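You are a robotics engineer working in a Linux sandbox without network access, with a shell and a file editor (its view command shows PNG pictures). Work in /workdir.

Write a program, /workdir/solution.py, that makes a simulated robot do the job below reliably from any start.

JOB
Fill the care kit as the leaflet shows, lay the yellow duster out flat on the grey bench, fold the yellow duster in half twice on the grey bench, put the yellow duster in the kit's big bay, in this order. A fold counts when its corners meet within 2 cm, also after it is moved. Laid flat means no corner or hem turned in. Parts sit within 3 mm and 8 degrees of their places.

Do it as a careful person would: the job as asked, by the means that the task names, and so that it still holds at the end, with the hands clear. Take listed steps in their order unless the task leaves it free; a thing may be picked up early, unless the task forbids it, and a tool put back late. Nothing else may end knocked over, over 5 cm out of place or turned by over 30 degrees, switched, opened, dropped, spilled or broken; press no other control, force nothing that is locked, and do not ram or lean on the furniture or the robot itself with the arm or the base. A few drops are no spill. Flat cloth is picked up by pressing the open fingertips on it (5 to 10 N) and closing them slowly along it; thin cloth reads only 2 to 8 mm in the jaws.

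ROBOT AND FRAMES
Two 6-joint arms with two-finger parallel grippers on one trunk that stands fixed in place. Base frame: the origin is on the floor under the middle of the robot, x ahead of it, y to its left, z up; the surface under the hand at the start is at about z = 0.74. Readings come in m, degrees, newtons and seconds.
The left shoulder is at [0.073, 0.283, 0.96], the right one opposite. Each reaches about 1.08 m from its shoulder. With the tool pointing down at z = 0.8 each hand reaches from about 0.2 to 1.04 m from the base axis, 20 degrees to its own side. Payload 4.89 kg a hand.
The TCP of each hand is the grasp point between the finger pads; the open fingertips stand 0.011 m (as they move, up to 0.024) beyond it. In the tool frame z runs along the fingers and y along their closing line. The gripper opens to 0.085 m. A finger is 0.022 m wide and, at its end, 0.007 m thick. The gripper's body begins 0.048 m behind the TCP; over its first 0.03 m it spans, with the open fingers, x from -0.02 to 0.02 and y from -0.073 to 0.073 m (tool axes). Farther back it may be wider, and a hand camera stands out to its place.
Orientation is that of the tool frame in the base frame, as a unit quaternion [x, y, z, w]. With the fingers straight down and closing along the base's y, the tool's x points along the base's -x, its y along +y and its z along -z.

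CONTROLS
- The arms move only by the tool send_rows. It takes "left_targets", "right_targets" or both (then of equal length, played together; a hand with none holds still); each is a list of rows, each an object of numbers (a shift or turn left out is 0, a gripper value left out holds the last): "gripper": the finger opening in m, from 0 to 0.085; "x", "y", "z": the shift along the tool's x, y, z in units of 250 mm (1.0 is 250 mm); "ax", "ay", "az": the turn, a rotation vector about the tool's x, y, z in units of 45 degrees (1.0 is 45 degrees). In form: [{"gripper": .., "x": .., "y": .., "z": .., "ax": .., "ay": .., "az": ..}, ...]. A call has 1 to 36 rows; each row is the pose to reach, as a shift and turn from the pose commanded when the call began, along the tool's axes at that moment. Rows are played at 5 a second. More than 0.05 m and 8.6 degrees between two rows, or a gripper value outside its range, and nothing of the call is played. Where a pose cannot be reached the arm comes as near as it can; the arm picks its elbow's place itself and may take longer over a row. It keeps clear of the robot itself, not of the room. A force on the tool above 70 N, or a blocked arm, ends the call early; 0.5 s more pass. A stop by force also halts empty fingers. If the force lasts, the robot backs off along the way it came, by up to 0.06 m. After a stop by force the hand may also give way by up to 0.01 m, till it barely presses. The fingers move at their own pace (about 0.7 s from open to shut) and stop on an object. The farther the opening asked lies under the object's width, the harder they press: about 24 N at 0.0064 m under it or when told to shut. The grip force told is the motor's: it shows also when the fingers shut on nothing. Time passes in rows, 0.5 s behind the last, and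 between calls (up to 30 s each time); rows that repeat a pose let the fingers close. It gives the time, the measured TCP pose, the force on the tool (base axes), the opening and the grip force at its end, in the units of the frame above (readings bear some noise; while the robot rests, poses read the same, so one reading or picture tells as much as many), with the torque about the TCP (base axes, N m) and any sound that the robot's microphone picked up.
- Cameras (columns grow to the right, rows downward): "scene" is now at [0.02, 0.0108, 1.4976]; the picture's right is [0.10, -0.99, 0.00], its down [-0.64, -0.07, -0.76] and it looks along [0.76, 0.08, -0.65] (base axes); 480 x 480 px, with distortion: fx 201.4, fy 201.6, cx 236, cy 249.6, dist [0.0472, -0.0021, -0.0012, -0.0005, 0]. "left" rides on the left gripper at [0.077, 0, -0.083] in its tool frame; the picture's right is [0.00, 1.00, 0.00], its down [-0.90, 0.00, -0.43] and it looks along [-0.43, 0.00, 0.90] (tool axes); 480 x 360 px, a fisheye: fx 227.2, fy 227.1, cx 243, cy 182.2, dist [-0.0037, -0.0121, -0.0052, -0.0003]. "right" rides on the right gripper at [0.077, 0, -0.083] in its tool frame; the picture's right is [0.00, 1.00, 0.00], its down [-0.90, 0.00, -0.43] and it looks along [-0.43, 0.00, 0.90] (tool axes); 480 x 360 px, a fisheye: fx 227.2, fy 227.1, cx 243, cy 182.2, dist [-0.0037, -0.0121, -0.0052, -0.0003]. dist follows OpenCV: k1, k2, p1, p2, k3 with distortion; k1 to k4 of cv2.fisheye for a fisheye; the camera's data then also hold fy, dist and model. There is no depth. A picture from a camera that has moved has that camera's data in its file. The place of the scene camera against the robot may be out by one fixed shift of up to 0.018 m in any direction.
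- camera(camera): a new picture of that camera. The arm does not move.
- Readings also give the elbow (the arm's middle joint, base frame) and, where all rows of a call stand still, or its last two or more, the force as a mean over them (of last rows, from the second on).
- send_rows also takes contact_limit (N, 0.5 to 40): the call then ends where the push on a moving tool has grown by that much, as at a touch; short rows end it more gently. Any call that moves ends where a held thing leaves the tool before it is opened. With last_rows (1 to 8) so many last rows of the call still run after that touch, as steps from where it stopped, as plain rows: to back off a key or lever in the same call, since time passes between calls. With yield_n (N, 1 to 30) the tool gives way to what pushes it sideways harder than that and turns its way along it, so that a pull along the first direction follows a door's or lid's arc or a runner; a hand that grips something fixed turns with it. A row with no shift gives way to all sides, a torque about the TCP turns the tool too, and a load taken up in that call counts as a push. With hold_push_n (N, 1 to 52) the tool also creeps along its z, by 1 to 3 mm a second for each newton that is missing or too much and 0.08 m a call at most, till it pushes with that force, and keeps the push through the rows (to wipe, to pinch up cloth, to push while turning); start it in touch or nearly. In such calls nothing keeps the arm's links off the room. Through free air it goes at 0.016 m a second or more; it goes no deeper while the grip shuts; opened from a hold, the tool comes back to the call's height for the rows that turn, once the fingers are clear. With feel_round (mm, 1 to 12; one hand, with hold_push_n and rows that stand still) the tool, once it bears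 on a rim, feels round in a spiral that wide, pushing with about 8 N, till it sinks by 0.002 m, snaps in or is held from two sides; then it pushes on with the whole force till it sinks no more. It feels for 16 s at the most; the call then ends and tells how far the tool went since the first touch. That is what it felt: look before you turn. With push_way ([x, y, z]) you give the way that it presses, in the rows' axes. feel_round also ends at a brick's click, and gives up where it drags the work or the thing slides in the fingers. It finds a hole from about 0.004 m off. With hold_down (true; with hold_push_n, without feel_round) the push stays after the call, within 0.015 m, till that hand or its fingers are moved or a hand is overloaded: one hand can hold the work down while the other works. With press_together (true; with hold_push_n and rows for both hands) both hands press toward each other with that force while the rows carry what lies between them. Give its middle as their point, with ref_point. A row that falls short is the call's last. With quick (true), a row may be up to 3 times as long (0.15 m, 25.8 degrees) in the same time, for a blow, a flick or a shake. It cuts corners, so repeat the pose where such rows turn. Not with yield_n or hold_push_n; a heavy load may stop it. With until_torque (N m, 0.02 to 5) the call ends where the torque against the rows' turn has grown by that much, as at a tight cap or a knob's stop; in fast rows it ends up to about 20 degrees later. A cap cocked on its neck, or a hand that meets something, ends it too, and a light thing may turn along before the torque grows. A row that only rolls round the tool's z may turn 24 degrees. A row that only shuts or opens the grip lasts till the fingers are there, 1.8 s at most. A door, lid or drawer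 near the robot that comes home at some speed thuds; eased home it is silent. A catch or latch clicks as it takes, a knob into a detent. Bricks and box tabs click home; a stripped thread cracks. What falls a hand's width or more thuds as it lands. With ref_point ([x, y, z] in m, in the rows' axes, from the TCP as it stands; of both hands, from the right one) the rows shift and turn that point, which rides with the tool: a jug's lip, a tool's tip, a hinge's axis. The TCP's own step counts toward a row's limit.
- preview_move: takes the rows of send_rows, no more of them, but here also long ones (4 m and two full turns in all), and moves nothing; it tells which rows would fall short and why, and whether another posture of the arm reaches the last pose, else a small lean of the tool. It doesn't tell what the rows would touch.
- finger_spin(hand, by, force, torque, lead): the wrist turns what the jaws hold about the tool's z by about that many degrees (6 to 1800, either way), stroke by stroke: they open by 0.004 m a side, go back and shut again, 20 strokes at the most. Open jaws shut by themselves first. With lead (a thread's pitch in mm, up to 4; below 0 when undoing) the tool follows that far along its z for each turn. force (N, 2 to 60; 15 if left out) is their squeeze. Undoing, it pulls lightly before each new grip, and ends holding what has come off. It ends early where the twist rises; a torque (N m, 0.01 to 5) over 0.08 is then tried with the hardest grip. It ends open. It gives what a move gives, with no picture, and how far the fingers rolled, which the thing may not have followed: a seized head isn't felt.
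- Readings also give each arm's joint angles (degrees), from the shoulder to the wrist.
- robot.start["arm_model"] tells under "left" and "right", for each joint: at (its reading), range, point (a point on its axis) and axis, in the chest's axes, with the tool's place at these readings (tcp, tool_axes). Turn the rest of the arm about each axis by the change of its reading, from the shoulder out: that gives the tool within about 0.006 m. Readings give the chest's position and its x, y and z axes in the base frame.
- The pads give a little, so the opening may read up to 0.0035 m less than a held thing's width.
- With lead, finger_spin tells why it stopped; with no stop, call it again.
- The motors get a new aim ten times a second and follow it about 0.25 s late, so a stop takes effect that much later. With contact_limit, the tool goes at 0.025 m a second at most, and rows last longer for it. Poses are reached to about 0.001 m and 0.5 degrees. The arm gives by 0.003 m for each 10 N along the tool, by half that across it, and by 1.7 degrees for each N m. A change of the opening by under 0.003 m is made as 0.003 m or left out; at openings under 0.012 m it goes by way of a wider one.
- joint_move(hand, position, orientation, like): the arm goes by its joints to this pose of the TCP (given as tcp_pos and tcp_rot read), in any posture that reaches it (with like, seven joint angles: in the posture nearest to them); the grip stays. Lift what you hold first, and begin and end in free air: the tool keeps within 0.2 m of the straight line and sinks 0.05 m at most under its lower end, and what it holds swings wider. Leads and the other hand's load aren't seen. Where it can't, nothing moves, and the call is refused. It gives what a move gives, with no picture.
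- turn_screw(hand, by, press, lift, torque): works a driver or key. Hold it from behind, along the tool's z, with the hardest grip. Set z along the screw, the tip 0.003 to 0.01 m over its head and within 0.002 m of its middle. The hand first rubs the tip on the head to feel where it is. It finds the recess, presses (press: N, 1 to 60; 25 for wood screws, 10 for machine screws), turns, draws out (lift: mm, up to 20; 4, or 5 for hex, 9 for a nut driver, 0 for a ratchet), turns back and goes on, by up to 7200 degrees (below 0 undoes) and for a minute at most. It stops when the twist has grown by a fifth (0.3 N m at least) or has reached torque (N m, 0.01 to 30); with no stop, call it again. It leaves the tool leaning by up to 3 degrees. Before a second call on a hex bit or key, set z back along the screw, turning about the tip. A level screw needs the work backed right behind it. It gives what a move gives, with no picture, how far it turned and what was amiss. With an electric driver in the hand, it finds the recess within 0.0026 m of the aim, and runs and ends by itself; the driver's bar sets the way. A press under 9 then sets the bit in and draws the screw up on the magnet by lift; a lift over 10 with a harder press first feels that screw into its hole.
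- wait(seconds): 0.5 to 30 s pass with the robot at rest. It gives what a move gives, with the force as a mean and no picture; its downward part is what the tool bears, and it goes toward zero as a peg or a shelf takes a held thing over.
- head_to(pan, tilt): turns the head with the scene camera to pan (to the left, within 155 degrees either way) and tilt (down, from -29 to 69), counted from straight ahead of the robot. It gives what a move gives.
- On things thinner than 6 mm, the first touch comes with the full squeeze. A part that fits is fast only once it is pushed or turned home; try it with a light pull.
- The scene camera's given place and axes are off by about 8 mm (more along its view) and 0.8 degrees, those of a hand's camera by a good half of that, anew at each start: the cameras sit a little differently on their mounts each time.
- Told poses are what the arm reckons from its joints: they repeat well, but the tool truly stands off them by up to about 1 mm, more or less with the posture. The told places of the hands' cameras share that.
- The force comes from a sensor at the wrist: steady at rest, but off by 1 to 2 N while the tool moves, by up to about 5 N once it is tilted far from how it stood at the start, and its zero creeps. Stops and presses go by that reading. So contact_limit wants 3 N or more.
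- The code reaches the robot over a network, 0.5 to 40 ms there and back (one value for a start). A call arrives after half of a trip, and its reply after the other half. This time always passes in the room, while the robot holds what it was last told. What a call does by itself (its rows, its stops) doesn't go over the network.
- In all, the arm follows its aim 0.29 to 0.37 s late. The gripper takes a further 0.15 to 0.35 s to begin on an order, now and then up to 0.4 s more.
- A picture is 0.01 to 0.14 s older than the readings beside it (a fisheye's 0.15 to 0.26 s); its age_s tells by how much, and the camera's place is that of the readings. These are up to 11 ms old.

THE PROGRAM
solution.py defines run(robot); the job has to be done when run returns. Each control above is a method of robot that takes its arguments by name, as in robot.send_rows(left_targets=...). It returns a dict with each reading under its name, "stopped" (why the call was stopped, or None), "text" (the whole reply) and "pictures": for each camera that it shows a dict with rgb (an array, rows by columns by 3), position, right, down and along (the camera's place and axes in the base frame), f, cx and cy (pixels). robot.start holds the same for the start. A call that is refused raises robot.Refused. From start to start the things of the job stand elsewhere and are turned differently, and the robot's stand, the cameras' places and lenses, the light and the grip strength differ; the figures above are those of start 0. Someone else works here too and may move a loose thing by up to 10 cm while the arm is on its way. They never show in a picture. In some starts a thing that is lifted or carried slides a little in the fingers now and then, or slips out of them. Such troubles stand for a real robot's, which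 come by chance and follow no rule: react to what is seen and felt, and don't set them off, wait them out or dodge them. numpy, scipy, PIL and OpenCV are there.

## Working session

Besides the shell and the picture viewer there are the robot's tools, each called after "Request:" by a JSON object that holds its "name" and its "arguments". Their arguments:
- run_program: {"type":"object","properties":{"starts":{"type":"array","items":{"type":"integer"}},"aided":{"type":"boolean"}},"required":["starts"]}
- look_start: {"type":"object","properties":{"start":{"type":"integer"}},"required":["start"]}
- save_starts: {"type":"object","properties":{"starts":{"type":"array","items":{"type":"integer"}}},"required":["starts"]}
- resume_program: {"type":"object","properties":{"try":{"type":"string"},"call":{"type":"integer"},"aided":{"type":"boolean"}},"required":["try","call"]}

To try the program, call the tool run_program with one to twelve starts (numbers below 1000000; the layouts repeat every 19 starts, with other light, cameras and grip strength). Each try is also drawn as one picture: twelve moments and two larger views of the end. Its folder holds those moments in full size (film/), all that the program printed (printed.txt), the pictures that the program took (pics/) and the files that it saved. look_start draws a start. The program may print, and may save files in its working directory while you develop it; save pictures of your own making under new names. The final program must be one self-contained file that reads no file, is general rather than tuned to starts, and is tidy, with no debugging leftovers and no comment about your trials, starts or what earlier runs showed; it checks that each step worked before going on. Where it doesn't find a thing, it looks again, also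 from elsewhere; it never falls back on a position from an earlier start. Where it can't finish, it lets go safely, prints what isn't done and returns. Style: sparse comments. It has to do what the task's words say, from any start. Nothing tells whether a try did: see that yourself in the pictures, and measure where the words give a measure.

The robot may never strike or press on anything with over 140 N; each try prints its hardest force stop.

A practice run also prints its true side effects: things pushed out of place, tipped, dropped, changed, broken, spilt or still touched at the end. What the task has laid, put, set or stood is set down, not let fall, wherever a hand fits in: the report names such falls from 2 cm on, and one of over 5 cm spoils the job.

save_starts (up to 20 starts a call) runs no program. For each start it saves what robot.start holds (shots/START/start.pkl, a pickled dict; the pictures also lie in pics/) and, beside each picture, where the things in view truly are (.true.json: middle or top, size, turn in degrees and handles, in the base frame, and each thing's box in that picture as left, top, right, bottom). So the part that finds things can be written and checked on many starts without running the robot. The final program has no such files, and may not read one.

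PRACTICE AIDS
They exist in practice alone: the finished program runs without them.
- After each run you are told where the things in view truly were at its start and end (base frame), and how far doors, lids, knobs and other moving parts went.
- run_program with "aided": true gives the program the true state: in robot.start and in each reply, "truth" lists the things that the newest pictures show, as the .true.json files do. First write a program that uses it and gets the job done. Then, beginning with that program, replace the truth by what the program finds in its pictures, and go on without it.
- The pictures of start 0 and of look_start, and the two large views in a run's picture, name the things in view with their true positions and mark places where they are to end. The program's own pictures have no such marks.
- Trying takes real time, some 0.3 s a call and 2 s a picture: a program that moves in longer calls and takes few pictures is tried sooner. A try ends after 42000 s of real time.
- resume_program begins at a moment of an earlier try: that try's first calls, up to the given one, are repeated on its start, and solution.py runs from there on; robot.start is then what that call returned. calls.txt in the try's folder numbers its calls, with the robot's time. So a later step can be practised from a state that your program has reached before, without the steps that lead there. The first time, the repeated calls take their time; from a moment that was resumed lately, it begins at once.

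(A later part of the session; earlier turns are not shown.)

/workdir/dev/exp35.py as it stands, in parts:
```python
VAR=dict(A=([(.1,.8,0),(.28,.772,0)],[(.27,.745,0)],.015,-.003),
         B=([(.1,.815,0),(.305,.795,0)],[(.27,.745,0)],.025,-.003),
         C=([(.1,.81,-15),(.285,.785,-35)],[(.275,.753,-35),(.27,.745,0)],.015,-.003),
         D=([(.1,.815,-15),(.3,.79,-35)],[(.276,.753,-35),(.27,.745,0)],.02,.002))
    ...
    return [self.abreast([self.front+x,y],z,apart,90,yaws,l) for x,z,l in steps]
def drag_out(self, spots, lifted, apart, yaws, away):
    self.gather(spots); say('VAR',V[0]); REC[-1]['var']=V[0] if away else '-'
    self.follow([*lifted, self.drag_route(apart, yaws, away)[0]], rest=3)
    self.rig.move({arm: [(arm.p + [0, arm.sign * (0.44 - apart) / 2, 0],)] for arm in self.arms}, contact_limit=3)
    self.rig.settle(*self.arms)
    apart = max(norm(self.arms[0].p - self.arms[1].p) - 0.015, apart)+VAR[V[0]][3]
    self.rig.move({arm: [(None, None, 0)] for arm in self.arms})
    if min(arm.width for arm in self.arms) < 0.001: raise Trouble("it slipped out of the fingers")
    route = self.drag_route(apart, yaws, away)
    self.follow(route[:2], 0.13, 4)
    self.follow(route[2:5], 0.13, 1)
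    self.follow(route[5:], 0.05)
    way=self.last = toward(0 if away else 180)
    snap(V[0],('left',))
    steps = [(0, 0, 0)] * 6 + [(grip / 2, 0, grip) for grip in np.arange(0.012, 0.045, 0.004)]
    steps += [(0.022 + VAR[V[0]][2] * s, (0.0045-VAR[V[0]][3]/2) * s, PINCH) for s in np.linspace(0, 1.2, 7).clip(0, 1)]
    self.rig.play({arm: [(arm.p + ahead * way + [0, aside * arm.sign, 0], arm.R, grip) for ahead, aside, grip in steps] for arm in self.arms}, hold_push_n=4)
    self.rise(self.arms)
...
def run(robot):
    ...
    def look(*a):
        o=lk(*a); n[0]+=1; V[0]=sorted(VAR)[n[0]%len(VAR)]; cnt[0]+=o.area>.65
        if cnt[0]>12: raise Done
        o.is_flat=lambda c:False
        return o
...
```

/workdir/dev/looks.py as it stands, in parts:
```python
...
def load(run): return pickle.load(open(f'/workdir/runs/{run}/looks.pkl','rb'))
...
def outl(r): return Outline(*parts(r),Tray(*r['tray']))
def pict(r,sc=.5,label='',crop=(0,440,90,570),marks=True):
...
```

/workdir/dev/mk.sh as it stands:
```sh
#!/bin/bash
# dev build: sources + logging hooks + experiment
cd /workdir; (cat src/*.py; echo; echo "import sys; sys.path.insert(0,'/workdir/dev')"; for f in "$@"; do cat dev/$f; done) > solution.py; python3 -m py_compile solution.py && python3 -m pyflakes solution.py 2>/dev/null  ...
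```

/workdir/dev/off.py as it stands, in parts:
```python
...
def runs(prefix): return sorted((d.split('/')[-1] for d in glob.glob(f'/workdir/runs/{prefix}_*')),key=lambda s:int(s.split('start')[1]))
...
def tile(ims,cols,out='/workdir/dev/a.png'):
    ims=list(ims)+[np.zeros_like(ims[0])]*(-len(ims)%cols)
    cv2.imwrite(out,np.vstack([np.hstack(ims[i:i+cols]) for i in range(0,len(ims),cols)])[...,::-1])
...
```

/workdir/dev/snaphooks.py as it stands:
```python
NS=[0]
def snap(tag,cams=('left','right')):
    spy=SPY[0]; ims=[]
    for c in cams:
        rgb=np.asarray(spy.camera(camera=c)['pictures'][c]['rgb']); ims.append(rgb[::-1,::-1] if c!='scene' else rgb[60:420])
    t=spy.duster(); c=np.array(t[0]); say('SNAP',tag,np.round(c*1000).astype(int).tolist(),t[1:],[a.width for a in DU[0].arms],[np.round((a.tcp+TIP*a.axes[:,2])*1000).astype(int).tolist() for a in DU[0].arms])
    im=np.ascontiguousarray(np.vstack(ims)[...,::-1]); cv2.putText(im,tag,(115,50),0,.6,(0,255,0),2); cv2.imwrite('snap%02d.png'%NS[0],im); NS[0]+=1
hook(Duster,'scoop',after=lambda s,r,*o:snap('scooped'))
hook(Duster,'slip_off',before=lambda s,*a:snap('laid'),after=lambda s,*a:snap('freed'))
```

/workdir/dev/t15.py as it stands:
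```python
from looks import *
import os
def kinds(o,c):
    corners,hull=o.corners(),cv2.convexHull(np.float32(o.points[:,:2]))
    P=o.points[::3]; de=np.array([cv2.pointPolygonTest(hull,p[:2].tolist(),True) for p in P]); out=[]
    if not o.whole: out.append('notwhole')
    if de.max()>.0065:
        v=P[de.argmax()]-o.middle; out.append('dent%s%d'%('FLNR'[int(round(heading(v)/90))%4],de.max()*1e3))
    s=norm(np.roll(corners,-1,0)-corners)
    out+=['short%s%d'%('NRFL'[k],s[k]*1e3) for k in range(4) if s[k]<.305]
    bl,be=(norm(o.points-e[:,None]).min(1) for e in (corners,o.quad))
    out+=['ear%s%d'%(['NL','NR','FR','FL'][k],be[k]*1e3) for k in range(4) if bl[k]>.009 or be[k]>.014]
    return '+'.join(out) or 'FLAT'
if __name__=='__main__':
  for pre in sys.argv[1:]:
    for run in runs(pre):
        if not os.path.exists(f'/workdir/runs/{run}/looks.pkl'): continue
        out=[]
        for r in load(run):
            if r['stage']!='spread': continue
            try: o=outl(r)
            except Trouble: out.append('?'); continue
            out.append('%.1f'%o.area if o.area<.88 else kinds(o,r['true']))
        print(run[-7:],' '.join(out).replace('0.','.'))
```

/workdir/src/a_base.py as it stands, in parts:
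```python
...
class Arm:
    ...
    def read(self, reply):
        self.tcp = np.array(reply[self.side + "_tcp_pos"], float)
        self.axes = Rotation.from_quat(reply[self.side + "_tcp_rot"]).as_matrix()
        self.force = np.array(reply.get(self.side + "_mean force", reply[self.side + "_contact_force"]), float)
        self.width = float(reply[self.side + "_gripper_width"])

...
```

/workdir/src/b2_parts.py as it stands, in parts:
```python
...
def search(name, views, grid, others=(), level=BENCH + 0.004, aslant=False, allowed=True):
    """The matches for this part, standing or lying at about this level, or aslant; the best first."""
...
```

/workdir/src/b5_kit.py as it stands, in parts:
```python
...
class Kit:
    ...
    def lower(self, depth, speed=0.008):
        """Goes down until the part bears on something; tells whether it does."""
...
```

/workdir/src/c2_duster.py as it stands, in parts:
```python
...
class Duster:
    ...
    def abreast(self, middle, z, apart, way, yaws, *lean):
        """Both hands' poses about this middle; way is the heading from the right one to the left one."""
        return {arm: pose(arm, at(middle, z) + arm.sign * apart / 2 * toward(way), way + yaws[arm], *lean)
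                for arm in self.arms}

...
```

Request:
{"name": "run_program", "arguments": {"starts": [206,207,2,6,101,109,103,100,36,16,44,102], "aided": true}}

```text
start 206: the program ran to its end; ended at 893 s after 322 calls; force stops 0; side effects: none; picture: runs/089_start206/film.png
truly, at the start (base frame, m): green wax tin middle [0.596, -0.483, 0.766], turned -116.0 degrees; red wax tin middle [0.458, -0.332, 0.766], turned 123.0 degrees; oil bottle middle [0.714, -0.4, 0.79], turned 72.0 degrees; cream filler stick middle [0.484, -0.467, 0.783], turned -94.0 degrees; orange filler stick middle [0.508, -0.415, 0.783], turned -94.0 degrees; brown filler stick middle [0.598, -0.351, 0.783], turned -94.0 degrees; black filler stick middle [0.583, -0.412, 0.783], turned -94.0 degrees; round wax brush middle [0.789, -0.343, 0.753], turned -94.0 degrees; yellow duster middle [0.611, -0.104, 0.762], its own corners [[0.687, -0.066, 0.741], [0.695, -0.168, 0.749], [0.573, -0.056, 0.77], [0.602, -0.027, 0.741]], 19% lying open; grey bench top [0.745, -0.09, 0.74], turned -90.0 degrees; kit's big bay top [0.544, 0.235, 0.746], turned -90.0 degrees; polish parts board middle [0.593, -0.413, 0.744], turned -94.0 degrees; care kit tray middle [0.605, 0.235, 0.751], turned -90.0 degrees; care kit leaflet middle [0.926, -0.045, 0.873], turned -87.0 degrees
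truly, at the end (base frame, m): green wax tin middle [0.596, -0.483, 0.766], turned -116.0 degrees; red wax tin middle [0.458, -0.332, 0.766], turned 123.0 degrees; oil bottle middle [0.714, -0.4, 0.79], turned 72.0 degrees; cream filler stick middle [0.484, -0.467, 0.783], turned -94.0 degrees; orange filler stick middle [0.508, -0.415, 0.783], turned -94.0 degrees; brown filler stick middle [0.598, -0.351, 0.783], turned -94.0 degrees; black filler stick middle [0.583, -0.412, 0.783], turned -94.0 degrees; round wax brush middle [0.789, -0.343, 0.753], turned -94.0 degrees; yellow duster middle [0.585, -0.067, 0.742], its own corners [[0.74, 0.094, 0.741], [0.741, -0.219, 0.741], [0.435, -0.22, 0.741], [0.425, 0.088, 0.743]], 97% lying open; grey bench top [0.745, -0.09, 0.74], turned -90.0 degrees; kit's big bay top [0.544, 0.235, 0.746], turned -90.0 degrees; care kit tray middle [0.605, 0.235, 0.751], turned -90.0 degrees; polish parts board middle [0.593, -0.413, 0.744], turned -94.0 degrees; care kit leaflet middle [0.926, -0.045, 0.873], turned -87.0 degrees

start 207: the program ran to its end; ended at 889 s after 316 calls; force stops 0; side effects: none; picture: runs/089_start207/film.png
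truly, at the start (base frame, m): green wax tin middle [0.798, -0.484, 0.766], turned 16.0 degrees; red wax tin middle [0.581, -0.349, 0.766], turned -93.0 degrees; oil bottle middle [0.785, -0.404, 0.79], turned 163.0 degrees; cream filler stick middle [0.57, -0.473, 0.783], turned -93.0 degrees; orange filler stick middle [0.592, -0.42, 0.783], turned -93.0 degrees; brown filler stick middle [0.68, -0.354, 0.783], turned -93.0 degrees; black filler stick middle [0.668, -0.415, 0.783], turned -93.0 degrees; round wax brush middle [0.76, -0.346, 0.788], turned 74.0 degrees; yellow duster middle [0.687, -0.069, 0.76], its own corners [[0.755, -0.032, 0.754], [0.763, -0.142, 0.741], [0.655, -0.023, 0.784], [0.698, 0.043, 0.741]], 21% lying open; grey bench top [0.845, -0.09, 0.74], turned -90.0 degrees; kit's big bay top [0.644, 0.235, 0.746], turned -90.0 degrees; polish parts board middle [0.678, -0.416, 0.744], turned -93.0 degrees; care kit tray middle [0.705, 0.235, 0.751], turned -90.0 degrees
truly, at the end (base frame, m): green wax tin middle [0.798, -0.484, 0.766], turned 16.0 degrees; red wax tin middle [0.581, -0.349, 0.766], turned -93.0 degrees; oil bottle middle [0.785, -0.404, 0.79], turned 163.0 degrees; cream filler stick middle [0.57, -0.473, 0.783], turned -93.0 degrees; orange filler stick middle [0.592, -0.42, 0.783], turned -93.0 degrees; brown filler stick middle [0.68, -0.354, 0.783], turned -93.0 degrees; black filler stick middle [0.668, -0.415, 0.783], turned -93.0 degrees; round wax brush middle [0.76, -0.346, 0.788], turned 74.0 degrees; yellow duster middle [0.686, -0.071, 0.742], its own corners [[0.841, -0.23, 0.741], [0.835, 0.081, 0.741], [0.533, 0.089, 0.741], [0.527, -0.224, 0.743]], 98% lying open; grey bench top [0.845, -0.09, 0.74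], turned -90.0 degrees; kit's big bay top [0.644, 0.235, 0.746], turned -90.0 degrees; care kit tray middle [0.705, 0.235, 0.751], turned -90.0 degrees; polish parts board middle [0.678, -0.416, 0.744], turned -93.0 degrees; care kit leaflet middle [1.0, -0.133, 0.873], turned -82.0 degrees

start 2: the program ran to its end; ended at 669 s after 262 calls; force stops 0; side effects: none; picture: runs/089_start2/film.png
truly, at the start (base frame, m): green wax tin middle [0.511, -0.24, 0.766], turned 22.0 degrees; red wax tin middle [0.444, -0.337, 0.764], turned 176.0 degrees; oil bottle middle [0.732, -0.236, 0.79], turned -5.0 degrees; cream filler stick middle [0.514, -0.383, 0.783], turned -76.0 degrees; orange filler stick middle [0.52, -0.326, 0.783], turned -76.0 degrees; brown filler stick middle [0.586, -0.238, 0.783], turned -76.0 degrees; black filler stick middle [0.591, -0.3, 0.783], turned -76.0 degrees; round wax brush middle [0.699, -0.319, 0.788], turned 16.0 degrees; yellow duster middle [0.604, -0.014, 0.762], its own corners [[0.658, 0.052, 0.741], [0.701, -0.037, 0.741], [0.585, 0.015, 0.797], [0.57, 0.09, 0.741]], 20% lying open; grey bench top [0.745, 0.01, 0.74], turned -90.0 degrees; kit's big bay top [0.544, 0.335, 0.746], turned -90.0 degrees; polish parts board middle [0.601, -0.298, 0.744], turned -76.0 degrees; care kit tray middle [0.605, 0.335, 0.751], turned -90.0 degrees; care kit leaflet middle [0.915, 0.045, 0.873], turned -95.0 degrees
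truly, at the end (base frame, m): green wax tin middle [0.511, -0.24, 0.766], turned 22.0 degrees; red wax tin middle [0.444, -0.337, 0.764], turned 176.0 degrees; oil bottle middle [0.732, -0.236, 0.79], turned -5.0 degrees; cream filler stick middle [0.514, -0.383, 0.783], turned -76.0 degrees; orange filler stick middle [0.52, -0.326, 0.783], turned -76.0 degrees; brown filler stick middle [0.586, -0.238, 0.783], turned -76.0 degrees; black filler stick middle [0.591, -0.3, 0.783], turned -76.0 degrees; round wax brush middle [0.699, -0.319, 0.788], turned 16.0 degrees; yellow duster middle [0.587, 0.036, 0.741], its own corners [[0.746, -0.121, 0.741], [0.747, 0.191, 0.741], [0.43, 0.194, 0.741], [0.431, -0.115, 0.747]], 100% lying open; grey bench top [0.745, 0.01, 0.74], turned -90.0 degrees; kit's big bay top [0.544, 0.335, 0.746], turned -90.0 degrees; care kit tray middle [0.605, 0.335, 0.751], turned -90.0 degrees; polish parts board middle [0.601, -0.298, 0.744], turned -76.0 degrees; care kit leaflet middle [0.915, 0.045, 0.873], turned -95.0 degrees

start 6: the program ran to its end; ended at 777 s after 291 calls; force stops 0; side effects: none; picture: runs/089_start6/film.png
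truly, at the start (base frame, m): green wax tin middle [0.892, -0.367, 0.763], turned -48.0 degrees; red wax tin middle [0.668, -0.29, 0.766], turned -83.0 degrees; oil bottle middle [0.802, -0.334, 0.79], turned -70.0 degrees; cream filler stick middle [0.617, -0.42, 0.783], turned -97.0 degrees; orange filler stick middle [0.643, -0.369, 0.783], turned -97.0 degrees; brown filler stick middle [0.736, -0.309, 0.783], turned -97.0 degrees; black filler stick middle [0.719, -0.37, 0.783], turned -97.0 degrees; round wax brush middle [0.81, -0.434, 0.788], turned -83.0 degrees; yellow duster middle [0.729, -0.072, 0.761], its own corners [[0.77, -0.007, 0.741], [0.832, -0.082, 0.743], [0.684, -0.051, 0.79], [0.663, 0.025, 0.741]], 21% lying open; grey bench top [0.895, -0.04, 0.74], turned -90.0 degrees; kit's big bay top [0.694, 0.285, 0.746], turned -90.0 degrees; polish parts board middle [0.729, -0.371, 0.744], turned -97.0 degrees; care kit tray middle [0.755, 0.285, 0.751], turned -90.0 degrees
truly, at the end (base frame, m): green wax tin middle [0.892, -0.367, 0.763], turned -48.0 degrees; red wax tin middle [0.668, -0.29, 0.766], turned -83.0 degrees; oil bottle middle [0.802, -0.334, 0.79], turned -70.0 degrees; cream filler stick middle [0.617, -0.42, 0.783], turned -97.0 degrees; orange filler stick middle [0.643, -0.369, 0.783], turned -97.0 degrees; brown filler stick middle [0.736, -0.309, 0.783], turned -97.0 degrees; black filler stick middle [0.719, -0.37, 0.783], turned -97.0 degrees; round wax brush middle [0.81, -0.434, 0.788], turned -83.0 degrees; yellow duster middle [0.744, -0.011, 0.743], its own corners [[0.588, 0.144, 0.746], [0.594, -0.166, 0.741], [0.903, -0.164, 0.741], [0.89, 0.121, 0.741]], 92% lying open; grey bench top [0.895, -0.04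, 0.74], turned -90.0 degrees; kit's big bay top [0.694, 0.285, 0.746], turned -90.0 degrees; care kit tray middle [0.755, 0.285, 0.751], turned -90.0 degrees; polish parts board middle [0.729, -0.371, 0.744], turned -97.0 degrees; care kit leaflet middle [1.071, -0.017, 0.873], turned -96.0 degrees

start 101: the program ran to its end; ended at 675 s after 257 calls; force stops 0; side effects: none; picture: runs/089_start101/film.png
truly, at the start (base frame, m): green wax tin middle [0.892, -0.367, 0.763], turned -48.0 degrees; red wax tin middle [0.668, -0.29, 0.766], turned -83.0 degrees; oil bottle middle [0.802, -0.335, 0.79], turned -70.0 degrees; cream filler stick middle [0.617, -0.42, 0.783], turned -97.0 degrees; orange filler stick middle [0.643, -0.369, 0.783], turned -97.0 degrees; brown filler stick middle [0.736, -0.309, 0.783], turned -97.0 degrees; black filler stick middle [0.719, -0.37, 0.783], turned -97.0 degrees; round wax brush middle [0.81, -0.434, 0.788], turned -83.0 degrees; yellow duster middle [0.729, -0.073, 0.761], its own corners [[0.77, -0.007, 0.741], [0.832, -0.083, 0.743], [0.684, -0.052, 0.79], [0.663, 0.025, 0.741]], 21% lying open; grey bench top [0.895, -0.04, 0.74], turned -90.0 degrees; kit's big bay top [0.694, 0.285, 0.746], turned -90.0 degrees; care kit tray middle [0.755, 0.285, 0.751], turned -90.0 degrees; polish parts board middle [0.728, -0.371, 0.744], turned -97.0 degrees
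truly, at the end (base frame, m): green wax tin middle [0.892, -0.367, 0.763], turned -48.0 degrees; red wax tin middle [0.668, -0.29, 0.766], turned -83.0 degrees; oil bottle middle [0.802, -0.335, 0.79], turned -70.0 degrees; cream filler stick middle [0.617, -0.42, 0.783], turned -97.0 degrees; orange filler stick middle [0.643, -0.369, 0.783], turned -97.0 degrees; brown filler stick middle [0.736, -0.309, 0.783], turned -97.0 degrees; black filler stick middle [0.719, -0.37, 0.783], turned -97.0 degrees; round wax brush middle [0.81, -0.434, 0.788], turned -83.0 degrees; yellow duster middle [0.794, -0.027, 0.742], its own corners [[0.899, -0.187, 0.743], [0.648, -0.183, 0.746], [0.65, 0.129, 0.741], [0.904, 0.128, 0.744]], 81% lying open; grey bench top [0.895, -0.04, 0.74], turned -90.0 degrees; kit's big bay top [0.694, 0.285, 0.746], turned -90.0 degrees; care kit tray middle [0.755, 0.285, 0.751], turned -90.0 degrees; polish parts board middle [0.728, -0.371, 0.744], turned -97.0 degrees; care kit leaflet middle [1.071, -0.018, 0.873], turned -96.0 degrees

start 109: the program ran to its end; ended at 763 s after 279 calls; force stops 0; side effects: none; picture: runs/089_start109/film.png
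truly, at the start (base frame, m): green wax tin middle [0.723, -0.33, 0.766], turned -153.0 degrees; red wax tin middle [0.561, -0.363, 0.766], turned 90.0 degrees; oil bottle middle [0.75, -0.236, 0.79], turned -74.0 degrees; cream filler stick middle [0.515, -0.362, 0.783], turned -92.0 degrees; orange filler stick middle [0.537, -0.309, 0.783], turned -92.0 degrees; brown filler stick middle [0.624, -0.242, 0.783], turned -92.0 degrees; black filler stick middle [0.612, -0.303, 0.783], turned -92.0 degrees; round wax brush middle [0.654, -0.379, 0.788], turned 129.0 degrees; yellow duster middle [0.576, 0.027, 0.759], its own corners [[0.637, 0.057, 0.741], [0.66, -0.037, 0.741], [0.581, 0.069, 0.79], [0.558, 0.101, 0.741]], 20% lying open; grey bench top [0.795, 0.01, 0.74], turned -90.0 degrees; kit's big bay top [0.594, 0.335, 0.746], turned -90.0 degrees; polish parts board middle [0.622, -0.304, 0.744], turned -92.0 degrees; care kit tray middle [0.655, 0.335, 0.751], turned -90.0 degrees
truly, at the end (base frame, m): green wax tin middle [0.723, -0.33, 0.766], turned -153.0 degrees; red wax tin middle [0.561, -0.363, 0.766], turned 90.0 degrees; oil bottle middle [0.75, -0.236, 0.79], turned -74.0 degrees; cream filler stick middle [0.515, -0.362, 0.783], turned -92.0 degrees; orange filler stick middle [0.537, -0.309, 0.783], turned -92.0 degrees; brown filler stick middle [0.624, -0.242, 0.783], turned -92.0 degrees; black filler stick middle [0.612, -0.303, 0.783], turned -92.0 degrees; round wax brush middle [0.654, -0.379, 0.788], turned 129.0 degrees; yellow duster middle [0.664, 0.003, 0.743], its own corners [[0.791, 0.172, 0.741], [0.487, 0.129, 0.743], [0.544, -0.176, 0.747], [0.808, -0.123, 0.741]], 88% lying open; grey bench top [0.795, 0.01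, 0.74], turned -90.0 degrees; kit's big bay top [0.594, 0.335, 0.746], turned -90.0 degrees; care kit tray middle [0.655, 0.335, 0.751], turned -90.0 degrees; polish parts board middle [0.622, -0.304, 0.744], turned -92.0 degrees; care kit leaflet middle [0.947, -0.032, 0.873], turned -83.0 degrees

start 103: the program ran to its end; ended at 747 s after 279 calls; force stops 0; side effects: none; picture: runs/089_start103/film.png
truly, at the start (base frame, m): green wax tin middle [0.798, -0.359, 0.766], turned 40.0 degrees; red wax tin middle [0.527, -0.306, 0.766], turned -83.0 degrees; oil bottle middle [0.595, -0.258, 0.79], turned -162.0 degrees; cream filler stick middle [0.571, -0.386, 0.783], turned -88.0 degrees; orange filler stick middle [0.589, -0.331, 0.783], turned -88.0 degrees; brown filler stick middle [0.671, -0.257, 0.783], turned -88.0 degrees; black filler stick middle [0.663, -0.32, 0.783], turned -88.0 degrees; round wax brush middle [0.492, -0.362, 0.78], turned 65.0 degrees; yellow duster middle [0.574, 0.037, 0.761], its own corners [[0.627, 0.062, 0.741], [0.672, -0.006, 0.741], [0.542, 0.08, 0.784], [0.516, 0.113, 0.741]], 20% lying open; grey bench top [0.795, 0.01, 0.74], turned -90.0 degrees; kit's big bay top [0.594, 0.335, 0.746], turned -90.0 degrees; polish parts board middle [0.673, -0.319, 0.744], turned -88.0 degrees; care kit tray middle [0.655, 0.335, 0.751], turned -90.0 degrees
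truly, at the end (base frame, m): green wax tin middle [0.798, -0.359, 0.766], turned 40.0 degrees; red wax tin middle [0.527, -0.306, 0.766], turned -83.0 degrees; oil bottle middle [0.595, -0.258, 0.79], turned -162.0 degrees; cream filler stick middle [0.571, -0.386, 0.783], turned -88.0 degrees; orange filler stick middle [0.589, -0.331, 0.783], turned -88.0 degrees; brown filler stick middle [0.671, -0.257, 0.783], turned -88.0 degrees; black filler stick middle [0.663, -0.32, 0.783], turned -88.0 degrees; round wax brush middle [0.492, -0.362, 0.78], turned 65.0 degrees; yellow duster middle [0.629, 0.029, 0.742], its own corners [[0.468, 0.183, 0.741], [0.479, -0.131, 0.741], [0.787, -0.119, 0.741], [0.782, 0.19, 0.741]], 99% lying open; grey bench top [0.795, 0.01, 0.74], turned -90.0 degrees; kit's big bay top [0.594, 0.335, 0.746], turned -90.0 degrees; care kit tray middle [0.655, 0.335, 0.751], turned -90.0 degrees; polish parts board middle [0.673, -0.319, 0.744], turned -88.0 degrees; care kit leaflet middle [0.943, -0.017, 0.873], turned -89.0 degrees

start 100: the program ran to its end; ended at 746 s after 274 calls; force stops 0; side effects: none; picture: runs/089_start100/film.png
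truly, at the start (base frame, m): green wax tin middle [0.552, -0.305, 0.766], turned -106.0 degrees; red wax tin middle [0.419, -0.189, 0.766], turned 151.0 degrees; oil bottle middle [0.587, -0.181, 0.79], turned 21.0 degrees; cream filler stick middle [0.447, -0.321, 0.783], turned -81.0 degrees; orange filler stick middle [0.459, -0.265, 0.783], turned -81.0 degrees; brown filler stick middle [0.532, -0.183, 0.783], turned -81.0 degrees; black filler stick middle [0.531, -0.245, 0.783], turned -81.0 degrees; round wax brush middle [0.71, -0.241, 0.78], turned -5.0 degrees; yellow duster middle [0.524, 0.035, 0.764], its own corners [[0.578, 0.054, 0.741], [0.593, -0.029, 0.741], [0.506, 0.065, 0.807], [0.545, 0.136, 0.741]], 20% lying open; grey bench top [0.695, 0.06, 0.74], turned -90.0 degrees; kit's big bay top [0.494, 0.385, 0.746], turned -90.0 degrees; care kit tray middle [0.555, 0.385, 0.751], turned -90.0 degrees; polish parts board middle [0.541, -0.244, 0.744], turned -81.0 degrees; care kit leaflet middle [0.842, 0.028, 0.873], turned -84.0 degrees
truly, at the end (base frame, m): green wax tin middle [0.552, -0.305, 0.766], turned -106.0 degrees; red wax tin middle [0.419, -0.189, 0.766], turned 151.0 degrees; oil bottle middle [0.587, -0.181, 0.79], turned 21.0 degrees; cream filler stick middle [0.447, -0.321, 0.783], turned -81.0 degrees; orange filler stick middle [0.459, -0.265, 0.783], turned -81.0 degrees; brown filler stick middle [0.532, -0.183, 0.783], turned -81.0 degrees; black filler stick middle [0.531, -0.245, 0.783], turned -81.0 degrees; round wax brush middle [0.71, -0.241, 0.78], turned -5.0 degrees; yellow duster middle [0.597, 0.08, 0.742], its own corners [[0.458, 0.247, 0.741], [0.444, -0.066, 0.741], [0.697, -0.08, 0.748], [0.698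, 0.229, 0.746]], 79% lying open; grey bench top [0.695, 0.06, 0.74], turned -90.0 degrees; kit's big bay top [0.494, 0.385, 0.746], turned -90.0 degrees; care kit tray middle [0.555, 0.385, 0.751], turned -90.0 degrees; polish parts board middle [0.541, -0.244, 0.744], turned -81.0 degrees; care kit leaflet middle [0.842, 0.028, 0.873], turned -84.0 degrees

start 36: the program ran to its end; ended at 711 s after 262 calls; force stops 0; side effects: none; picture: runs/089_start36/film.png
truly, at the start (base frame, m): green wax tin middle [0.798, -0.484, 0.766], turned 16.0 degrees; red wax tin middle [0.581, -0.349, 0.766], turned -93.0 degrees; oil bottle middle [0.785, -0.404, 0.79], turned 163.0 degrees; cream filler stick middle [0.57, -0.473, 0.783], turned -93.0 degrees; orange filler stick middle [0.592, -0.42, 0.783], turned -93.0 degrees; brown filler stick middle [0.68, -0.354, 0.783], turned -93.0 degrees; black filler stick middle [0.668, -0.415, 0.783], turned -93.0 degrees; round wax brush middle [0.76, -0.346, 0.788], turned 74.0 degrees; yellow duster middle [0.687, -0.069, 0.76], its own corners [[0.755, -0.032, 0.754], [0.763, -0.142, 0.741], [0.655, -0.023, 0.784], [0.698, 0.043, 0.741]], 21% lying open; grey bench top [0.845, -0.09, 0.74], turned -90.0 degrees; kit's big bay top [0.644, 0.235, 0.746], turned -90.0 degrees; polish parts board middle [0.678, -0.416, 0.744], turned -93.0 degrees; care kit tray middle [0.705, 0.235, 0.751], turned -90.0 degrees; care kit leaflet middle [1.0, -0.133, 0.873], turned -82.0 degrees
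truly, at the end (base frame, m): green wax tin middle [0.798, -0.484, 0.766], turned 16.0 degrees; red wax tin middle [0.581, -0.349, 0.766], turned -93.0 degrees; oil bottle middle [0.785, -0.404, 0.79], turned 163.0 degrees; cream filler stick middle [0.57, -0.473, 0.783], turned -93.0 degrees; orange filler stick middle [0.592, -0.42, 0.783], turned -93.0 degrees; brown filler stick middle [0.68, -0.354, 0.783], turned -93.0 degrees; black filler stick middle [0.668, -0.416, 0.783], turned -93.0 degrees; round wax brush middle [0.805, -0.375, 0.761], turned 89.0 degrees; yellow duster middle [0.686, -0.07, 0.742], its own corners [[0.842, -0.228, 0.741], [0.841, 0.086, 0.741], [0.543, 0.088, 0.743], [0.526, -0.224, 0.741]], 98% lying open; grey bench top [0.845, -0.09, 0.74], turned -90.0 degrees; kit's big bay top [0.644, 0.235, 0.746], turned -90.0 degrees; care kit tray middle [0.705, 0.235, 0.751], turned -90.0 degrees; polish parts board middle [0.677, -0.416, 0.744], turned -93.0 degrees; care kit leaflet middle [1.0, -0.133, 0.873], turned -82.0 degrees

start 16: the program ran to its end; ended at 1078 s after 398 calls; force stops 0; side effects: none; picture: runs/089_start16/film.png
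truly, at the start (base frame, m): green wax tin middle [0.596, -0.483, 0.766], turned -116.0 degrees; red wax tin middle [0.458, -0.332, 0.766], turned 123.0 degrees; oil bottle middle [0.714, -0.4, 0.79], turned 72.0 degrees; cream filler stick middle [0.484, -0.467, 0.783], turned -94.0 degrees; orange filler stick middle [0.508, -0.415, 0.783], turned -94.0 degrees; brown filler stick middle [0.598, -0.351, 0.783], turned -94.0 degrees; black filler stick middle [0.583, -0.412, 0.783], turned -94.0 degrees; round wax brush middle [0.789, -0.343, 0.753], turned -94.0 degrees; yellow duster middle [0.611, -0.104, 0.762], its own corners [[0.687, -0.066, 0.741], [0.695, -0.168, 0.749], [0.573, -0.056, 0.77], [0.602, -0.027, 0.741]], 19% lying open; grey bench top [0.745, -0.09, 0.74], turned -90.0 degrees; kit's big bay top [0.544, 0.235, 0.746], turned -90.0 degrees; polish parts board middle [0.593, -0.413, 0.744], turned -94.0 degrees; care kit tray middle [0.605, 0.235, 0.751], turned -90.0 degrees; care kit leaflet middle [0.926, -0.045, 0.873], turned -87.0 degrees
truly, at the end (base frame, m): green wax tin middle [0.596, -0.484, 0.766], turned -116.0 degrees; red wax tin middle [0.458, -0.333, 0.766], turned 123.0 degrees; oil bottle middle [0.714, -0.402, 0.79], turned 72.0 degrees; cream filler stick middle [0.484, -0.468, 0.783], turned -94.0 degrees; orange filler stick middle [0.508, -0.416, 0.783], turned -94.0 degrees; brown filler stick middle [0.598, -0.352, 0.783], turned -94.0 degrees; black filler stick middle [0.584, -0.413, 0.783], turned -94.0 degrees; round wax brush middle [0.79, -0.343, 0.753], turned -95.0 degrees; yellow duster middle [0.582, -0.075, 0.742], its own corners [[0.738, -0.234, 0.741], [0.742, 0.078, 0.742], [0.427, 0.088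, 0.743], [0.424, -0.229, 0.746]], 100% lying open; grey bench top [0.745, -0.09, 0.74], turned -90.0 degrees; kit's big bay top [0.544, 0.235, 0.746], turned -90.0 degrees; care kit tray middle [0.605, 0.235, 0.751], turned -90.0 degrees; polish parts board middle [0.594, -0.414, 0.744], turned -94.0 degrees; care kit leaflet middle [0.926, -0.045, 0.873], turned -87.0 degrees

start 44: the program ran to its end; ended at 805 s after 308 calls; force stops 0; side effects: none; picture: runs/089_start44/film.png
truly, at the start (base frame, m): green wax tin middle [0.892, -0.367, 0.763], turned -48.0 degrees; red wax tin middle [0.668, -0.29, 0.766], turned -83.0 degrees; oil bottle middle [0.802, -0.335, 0.79], turned -70.0 degrees; cream filler stick middle [0.617, -0.42, 0.783], turned -97.0 degrees; orange filler stick middle [0.643, -0.369, 0.783], turned -97.0 degrees; brown filler stick middle [0.736, -0.309, 0.783], turned -97.0 degrees; black filler stick middle [0.719, -0.37, 0.783], turned -97.0 degrees; round wax brush middle [0.81, -0.434, 0.788], turned -83.0 degrees; yellow duster middle [0.729, -0.073, 0.761], its own corners [[0.77, -0.007, 0.741], [0.832, -0.083, 0.743], [0.684, -0.052, 0.79], [0.663, 0.025, 0.741]], 21% lying open; grey bench top [0.895, -0.04, 0.74], turned -90.0 degrees; kit's big bay top [0.694, 0.285, 0.746], turned -90.0 degrees; polish parts board middle [0.728, -0.371, 0.744], turned -97.0 degrees; care kit tray middle [0.755, 0.285, 0.751], turned -90.0 degrees
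truly, at the end (base frame, m): green wax tin middle [0.892, -0.367, 0.763], turned -48.0 degrees; red wax tin middle [0.668, -0.29, 0.766], turned -83.0 degrees; oil bottle middle [0.803, -0.335, 0.79], turned -71.0 degrees; cream filler stick middle [0.617, -0.42, 0.783], turned -97.0 degrees; orange filler stick middle [0.643, -0.369, 0.783], turned -97.0 degrees; brown filler stick middle [0.759, -0.304, 0.756], turned -96.0 degrees; black filler stick middle [0.719, -0.37, 0.783], turned -97.0 degrees; round wax brush middle [0.81, -0.434, 0.788], turned -83.0 degrees; yellow duster middle [0.716, -0.026, 0.742], its own corners [[0.873, -0.185, 0.741], [0.559, -0.18, 0.741], [0.561, 0.136, 0.741], [0.874, 0.129, 0.741]], 100% lying open; grey bench top [0.895, -0.04, 0.74], turned -90.0 degrees; kit's big bay top [0.694, 0.285, 0.746], turned -90.0 degrees; care kit tray middle [0.755, 0.285, 0.751], turned -90.0 degrees; polish parts board middle [0.728, -0.371, 0.744], turned -97.0 degrees; care kit leaflet middle [1.071, -0.018, 0.873], turned -96.0 degrees

start 102: the program ran to its end; ended at 698 s after 262 calls; force stops 0; side effects: none; picture: runs/089_start102/film.png
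truly, at the start (base frame, m): green wax tin middle [0.569, -0.404, 0.766], turned 20.0 degrees; red wax tin middle [0.388, -0.284, 0.766], turned -99.0 degrees; oil bottle middle [0.499, -0.431, 0.79], turned 47.0 degrees; cream filler stick middle [0.413, -0.422, 0.783], turned -88.0 degrees; orange filler stick middle [0.432, -0.368, 0.783], turned -88.0 degrees; brown filler stick middle [0.515, -0.295, 0.783], turned -88.0 degrees; black filler stick middle [0.507, -0.358, 0.783], turned -88.0 degrees; round wax brush middle [0.703, -0.298, 0.78], turned 75.0 degrees; yellow duster middle [0.47, -0.079, 0.758], its own corners [[0.526, -0.047, 0.741], [0.581, -0.102, 0.741], [0.399, -0.061, 0.741], [0.449, 0.019, 0.741]], 23% lying open; grey bench top [0.695, -0.04, 0.74], turned -90.0 degrees; kit's big bay top [0.494, 0.285, 0.746], turned -90.0 degrees; polish parts board middle [0.517, -0.357, 0.744], turned -88.0 degrees; care kit tray middle [0.555, 0.285, 0.751], turned -90.0 degrees; care kit leaflet middle [0.85, 0.002, 0.873], turned -88.0 degrees
truly, at the end (base frame, m): green wax tin middle [0.569, -0.404, 0.766], turned 20.0 degrees; red wax tin middle [0.388, -0.284, 0.766], turned -99.0 degrees; oil bottle middle [0.499, -0.431, 0.79], turned 47.0 degrees; cream filler stick middle [0.413, -0.422, 0.783], turned -88.0 degrees; orange filler stick middle [0.432, -0.368, 0.783], turned -88.0 degrees; brown filler stick middle [0.515, -0.295, 0.783], turned -88.0 degrees; black filler stick middle [0.507, -0.358, 0.783], turned -88.0 degrees; round wax brush middle [0.703, -0.298, 0.78], turned 75.0 degrees; yellow duster middle [0.535, -0.016, 0.742], its own corners [[0.696, 0.128, 0.741], [0.388, 0.142, 0.743], [0.381, -0.17, 0.741],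 [0.693, -0.162, 0.742]], 94% lying open; grey bench top [0.695, -0.04, 0.74], turned -90.0 degrees; kit's big bay top [0.494, 0.285, 0.746], turned -90.0 degrees; care kit tray middle [0.555, 0.285, 0.751], turned -90.0 degrees; polish parts board middle [0.517, -0.357, 0.744], turned -88.0 degrees; care kit leaflet middle [0.85, 0.002, 0.873], turned -88.0 degrees
```

```bash
cd /workdir/dev && cat > t16.py <<'E'
from t15 import *
import re,collections
S=collections.defaultdict(list)
for pre in sys.argv[1:]:
    for run in runs(pre):
        R=[r for r in load(run) if r['stage']=='spread']; out=[]; pa=0; pv='-'
        for r in R:
            try: o=outl(r)
            except Trouble: out.append('?'); pa=0; continue
            k='%.1f'%o.area if o.area<.88 else kinds(o,r['true'])
            out.append(pv+':'+k.replace('short','s').replace('dent','d').replace('notwhole','nw'))
            if pa>.9: S[pv].append('FLAT' if k=='FLAT' else 'small' if o.area<.88 else 'far' if re.search('dentF|short[RL]',k) else 'other')
            pa=o.area; pv=r.get('var','-')
        print(run[9:],' '.join(out).replace('0.','.'))
for v in sorted(S): print(v,dict(collections.Counter(S[v])))
E
python3 t16.py 089; grep -h "duster:" ../runs/089*/log.txt | cut -c1-90 | sort | uniq -c
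```

```text
2 -:.2 D:.6 -:.8 B:.8 -:dN20+sR296+sL299+earNL4 D:.8 A:dR32+sN283+sR297+sF287+earFR8 B:.8 -:dR13 D:.8 A:.8 -:nw+sL295 C:.8 -:nw+dN19+sR293+sL289 A:FLAT
6 -:.2 -:.2 A:.5 -:.5 C:dR16+sF302+sL267+earFR15 -:dN14+sR278+sL280+earNR14 A:FLAT -:nw C:.9 -:dN25+sR286+sL286+earNR3 A:dF11+sR291 -:dR22+sN299+sR292 -:nw+dN12+sR284 -:nw+sN293+earNL23 A:dF13+sR286 -:dN15+sL277+earNL10 C:dF35+sL265
16 -:.2 B:.5 -:.5 D:.8 A:.8 B:.6 -:FLAT D:.8 -:dN8+sR283+sL303 B:dR15+sR294+sF297+sL292 C:.8 D:.8 A:.8 B:.4 C:.5 -:.5 A:.5 -:.3 C:.6 -:dL11+sN292+sL292 A:FLAT B:.8 -:FLAT
36 -:.2 B:.5 C:sF301+sL304 D:.8 -:dN21+sR295 -:dN13+sL287 C:dF16+sL283+earFL7 -:dN16 A:dF17+sL285+earFL5 -:nw+sL295 C:sL264 -:FLAT A:dF10+sL288 B:.8 -:sL302
44 -:.2 -:.2 C:.5 -:.5 -:.6 -:nw+dN27+sR279+earNR7 -:dF7 D:dL7+sR273 -:dN22+sR279 -:nw+dN21+sN296+sL288 -:FLAT D:.8 -:.7 -:nw+dL8 C:.8 D:.7 -:FLAT -:nw
100 -:.2 -:.2 C:.6 -:FLAT A:dF17+sL292 B:.8 -:dN18 D:dR12+sN299+sL255+earFL12 A:FLAT B:.8 C:.8 -:.8 A:FLAT B:.8 -:dN15+sR299 D:.8
101 -:.2 -:.2 D:.7 A:dF22+sR293+earFR10+earFL14 B:.8 -:dL13+sF298+sL302 -:nw+sR286 -:FLAT -:nw C:dF10+sR263+sL292 -:FLAT A:FLAT -:nw -:.9 D:.8
102 -:.2 D:.4 A:.8 -:sR277 C:.8 -:nw+sL281 A:FLAT B:.8 C:.7 -:nw+sR301 A:FLAT B:.8 C:dF12+sF291+sL264 D:.8 A:dF20+sF290
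103 -:.2 A:.5 B:.6 -:.7 D:.8 -:dN13+sR300 B:.8 -:FLAT D:.8 A:dF20 B:.8 -:sL284 D:.9 A:FLAT B:.8 -:FLAT
109 -:.2 C:.5 D:.8 A:.9 B:.8 C:.7 -:sR301 A:dF19+sR285 B:.8 -:dN19+sR278 D:.8 A:.8 B:.6 -:nw+dN20+sL277 D:.8 A:.9
206 -:.2 D:.5 A:.3 -:.4 -:.2 D:.6 -:.9 B:.9 C:dF14+sR263+sF302+sL297 D:.9 -:FLAT B:.8 -:dN14+sR273 D:dF14+sR285+sF303+sL258+earFR17 A:dF13+sN278 B:.8 C:.9 D:.7 -:dN19
207 -:.2 A:.4 B:.5 -:.7 D:.8 A:.8 B:.6 -:nw+sR304 -:FLAT A:FLAT B:dF14+sR277+sL285 -:.8 D:.8 A:.8 B:.6 -:FLAT -:FLAT A:sL303
- {'far': 10, 'other': 6, 'FLAT': 5, 'small': 1}
A {'FLAT': 7, 'far': 6}
B {'far': 2, 'small': 14}
C {'small': 5, 'far': 4}
D {'small': 10, 'far': 3}
      2 duster: it slipped out of the fingers
      1 duster: stopped in row 19 (left hand): the held thing left the tool; the commanded pose is
      1 duster: stopped in row 3 (left hand): the held thing left the tool; the commanded pose is 
      4 duster: the fingers did not get hold of it
```

```bash
cd /workdir/dev && cat > t17.py <<'E'
from t15 import *
ims=[]
for a in sys.argv[2:]:
    s,ks=a.split(':'); run=sys.argv[1]+'_start'+s; R=load(run)
    import re
    L=[l for l in open(f'/workdir/runs/{run}/log.txt') if 'SNAP' in l]; ns=[int(l[1:].split()[0]) for l in L]
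    for k in map(int,ks.split(',')):
        j=max(i for i,n in enumerate(ns) if n<R[k]['n']); print(L[j].strip()[:200]); print('   ',np.round(np.array(R[k]['true'][0])*1000).astype(int).tolist())
        im=cv2.imread(f'/workdir/runs/{run}/snap{j:02d}.png')[...,::-1][40:348,90:330]
        ims.append(np.hstack([im,pict(R[k],.7,f'{s}.{k} '+R[k-1].get('var',''))]))
tile(ims,3)
E
python3 t17.py 089 102:7,12,13,14 103:9,10,12,13 36:6,8,12 100:4
```

```text
[138 347s 1054r] SNAP B [[401, 134, 741], [406, -177, 750], [641, -171, 742], [640, 135, 742]] (0.76, 0.763) [0.0022, 0.003] [[624, 120, 745], [626, -165, 746]]
    [[450, 134, 741], [451, -175, 749], [705, -177, 745], [708, 136, 742]]
[223 593s 1866r] SNAP C [[378, -179, 741], [640, -157, 741], [640, 118, 742], [387, 137, 742]] (0.81, 0.767) [0.0022, 0.0022] [[625, 109, 746], [624, -146, 744]]
    [[387, -133, 741], [691, -159, 742], [706, 118, 742], [444, 164, 743]]
[240 639s 2024r] SNAP D [[641, -169, 742], [639, 132, 742], [403, 135, 741], [398, -178, 742]] (0.8, 0.763) [0.003, 0.0022] [[625, 119, 748], [626, -160, 746]]
    [[698, -172, 749], [672, 129, 741], [423, 113, 741], [448, -196, 742]]
[257 689s 2180r] SNAP A [[640, 117, 741], [376, 141, 744], [373, -173, 741], [641, -151, 741]] (0.85, 0.761) [0.0022, 0.0022] [[627, 102, 747], [625, -138, 746]]
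    [[696, 128, 741], [388, 142, 743], [381, -170, 741], [693, -162, 742]]
[172 464s 1570r] SNAP A [[472, 197, 741], [469, -118, 741], [730, -125, 740], [740, 176, 741]] (0.86, 0.762) [0.0023, 0.0023] [[726, 166, 747], [724, -111, 746]]
    [[475, 184, 741], [486, -127, 741], [796, -122, 741], [790, 183, 741]]
[189 506s 1700r] SNAP B [[512, -133, 741], [741, -115, 743], [739, 186, 741], [508, 183, 741]] (0.76, 0.763) [0.0023, 0.0023] [[725, 163, 746], [725, -104, 746]]
    [[575, -163, 741], [806, -118, 742], [790, 178, 741], [524, 148, 741]]
[223 596s 1970r] SNAP D [[739, -119, 743], [742, 185, 741], [496, 191, 741], [499, -118, 741]] (0.78, 0.762) [0.0023, 0.0023] [[727, 167, 746], [724, -107, 745]]
    [[799, -118, 741], [787, 178, 741], [499, 163, 741], [539, -141, 741]]
[240 645s 2122r] SNAP A [[725, 180, 760], [469, 178, 741], [471, -136, 741], [738, -115, 741]] (0.89, 0.768) [0.0023, 0.0023] [[726, 164, 746], [725, -105, 746]]
    [[785, 188, 741], [476, 181, 741], [477, -128, 741], [788, -122, 741]]
[121 320s 1012r] SNAP C [[530, -220, 746], [791, -225, 741], [778, 77, 741], [549, 93, 741]] (0.8, 0.77) [0.0028, 0.0024] [[776, 67, 748], [775, -216, 746]]
    [[530, -220, 746], [840, -229, 741], [836, 70, 743], [549, 93, 741]]
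[155 417s 1318r] SNAP A [[520, -227, 741], [789, -231, 741], [778, 75, 740], [536, 88, 741]] (0.84, 0.77) [0.0032, 0.0024] [[776, 68, 746], [774, -220, 745]]
    [[525, -220, 741], [840, -236, 741], [839, 53, 741], [548, 92, 741]]
[223 607s 1887r] SNAP A [[520, -224, 741], [790, -226, 741], [777, 77, 743], [537, 90, 741]] (0.84, 0.769) [0.0024, 0.0024] [[776, 68, 749], [775, -217, 747]]
    [[528, -224, 741], [844, -230, 741], [831, 77, 748], [544, 88, 741]]
[82 193s 633r] SNAP A [[641, -71, 741], [645, 229, 741], [378, 246, 741], [373, -68, 742]] (0.85, 0.769) [0.0028, 0.0028] [[624, 218, 746], [626, -61, 746]]
    [[692, -75, 741], [696, 231, 741], [402, 260, 741], [379, -51, 742]]
```

View /workdir/dev/a.png

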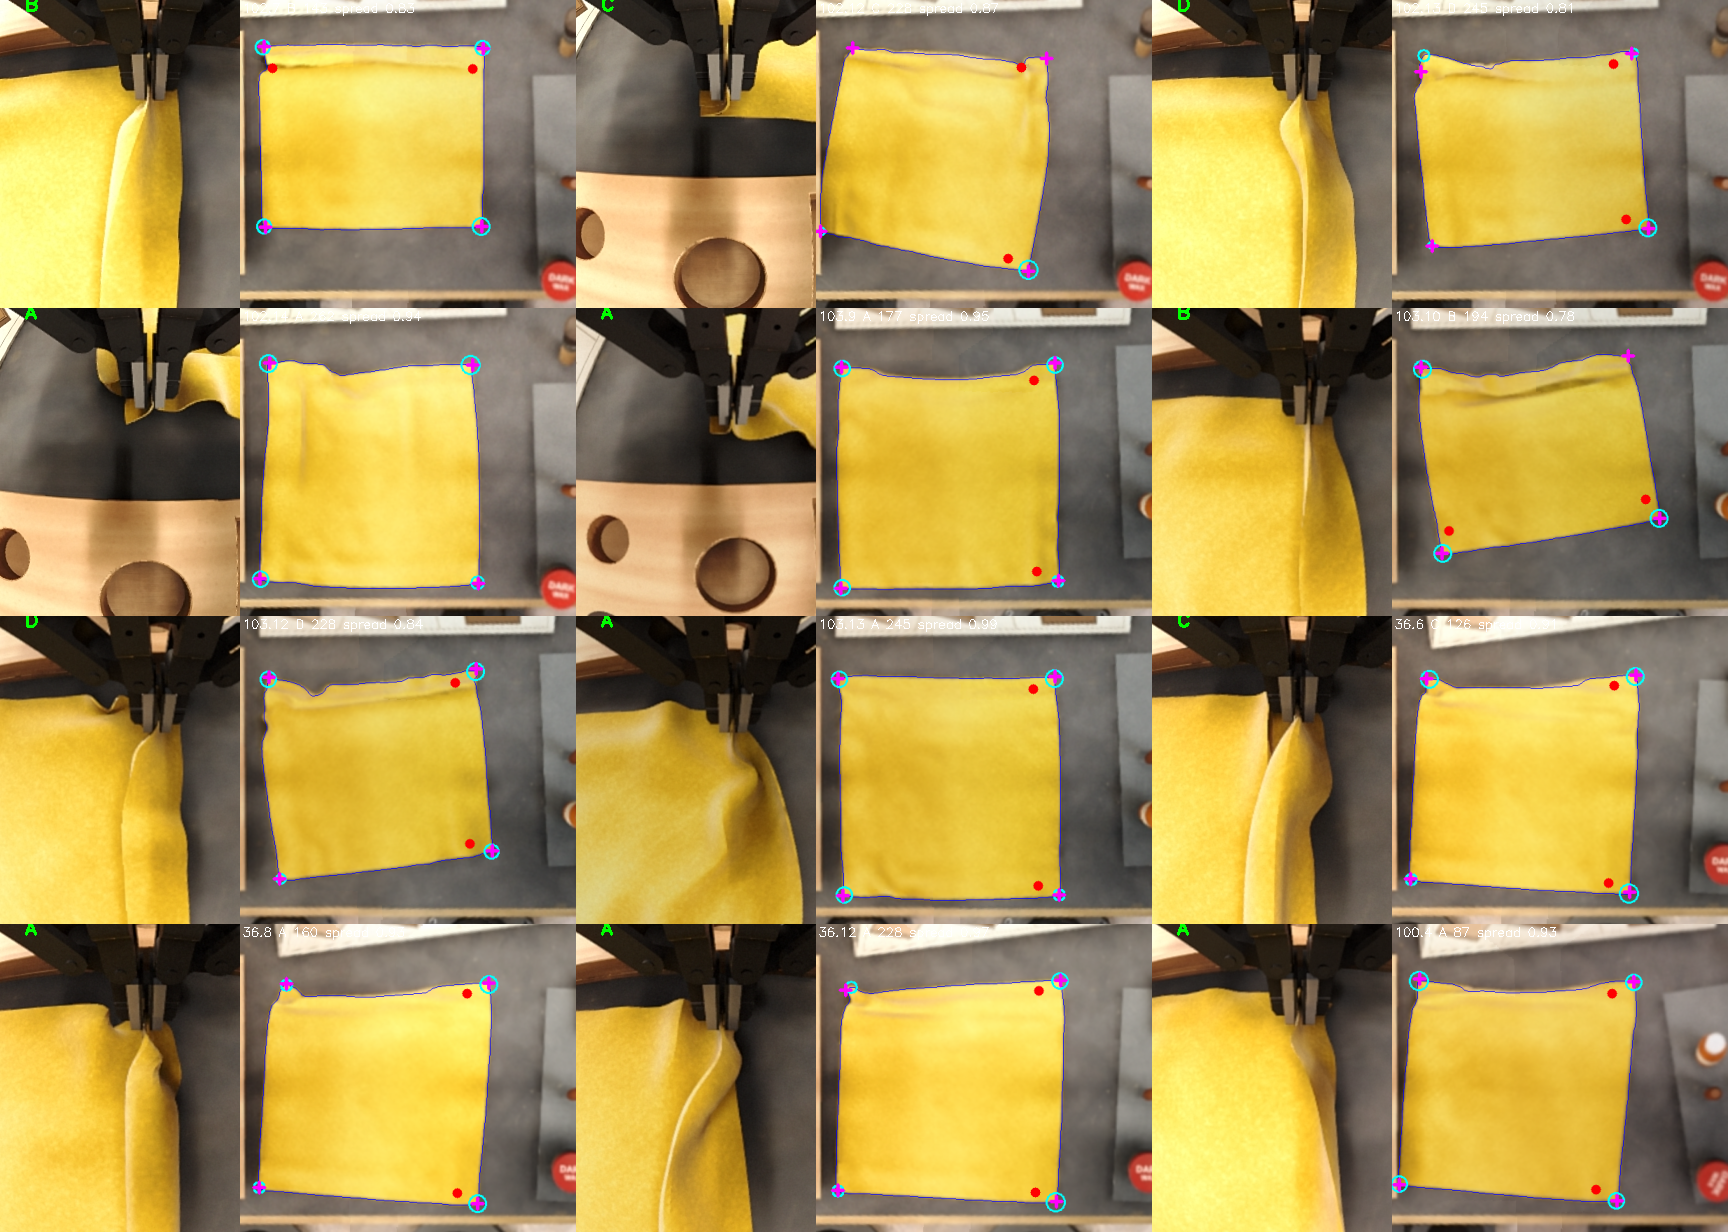

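```bash
cd /workdir && python3 - <<'E'
s=open('dev/exp35.py').read()
i=s.index('def drag_out')
head='''VAR=dict(E=([(-.02,.795,0),(-.055,.749,0),(0,.747,0)],0,.015,-.003),
         F=([(-.03,.778,0),(-.045,.748,0),(0,.746,0)],0,.015,.002),
         G=([(-.05,.77,40),(-.015,.749,40),(0,.745,0)],0,.015,.002),
         H=([(-.04,.79,0),(-.07,.747,0),(0,.746,0)],0,.015,.002))
V=['E']
def drag_route(self,apart,yaws,away):
    y=self.y-max(apart/2-.138,0); a=VAR[V[0]][0]
    steps=([(.06,1.11,0),(-.025,1.11,0),(-.025,.855,0),(.1,.81,0)]+[(.27+x,z,-l) for x,z,l in a] if away else
           [(.3,1.075,0),(.355,1.035,0),(.3,.985,0),(.165,.83,0)]+[(.092-x,z,l) for x,z,l in a])
    return [self.abreast([self.front+x,y],z,apart,90,yaws,l) for x,z,l in steps]
'''
s=head+s[i:]
s=s.replace("V[0] if away else '-'","V[0] if away else V[0].lower()").replace("cnt[0]>12","cnt[0]>10")
open('dev/exp36.py','w').write(s)
E
bash dev/mk.sh kitlog.py clothlog.py snaphooks.py exp36.py
```

```text
(no output)
```

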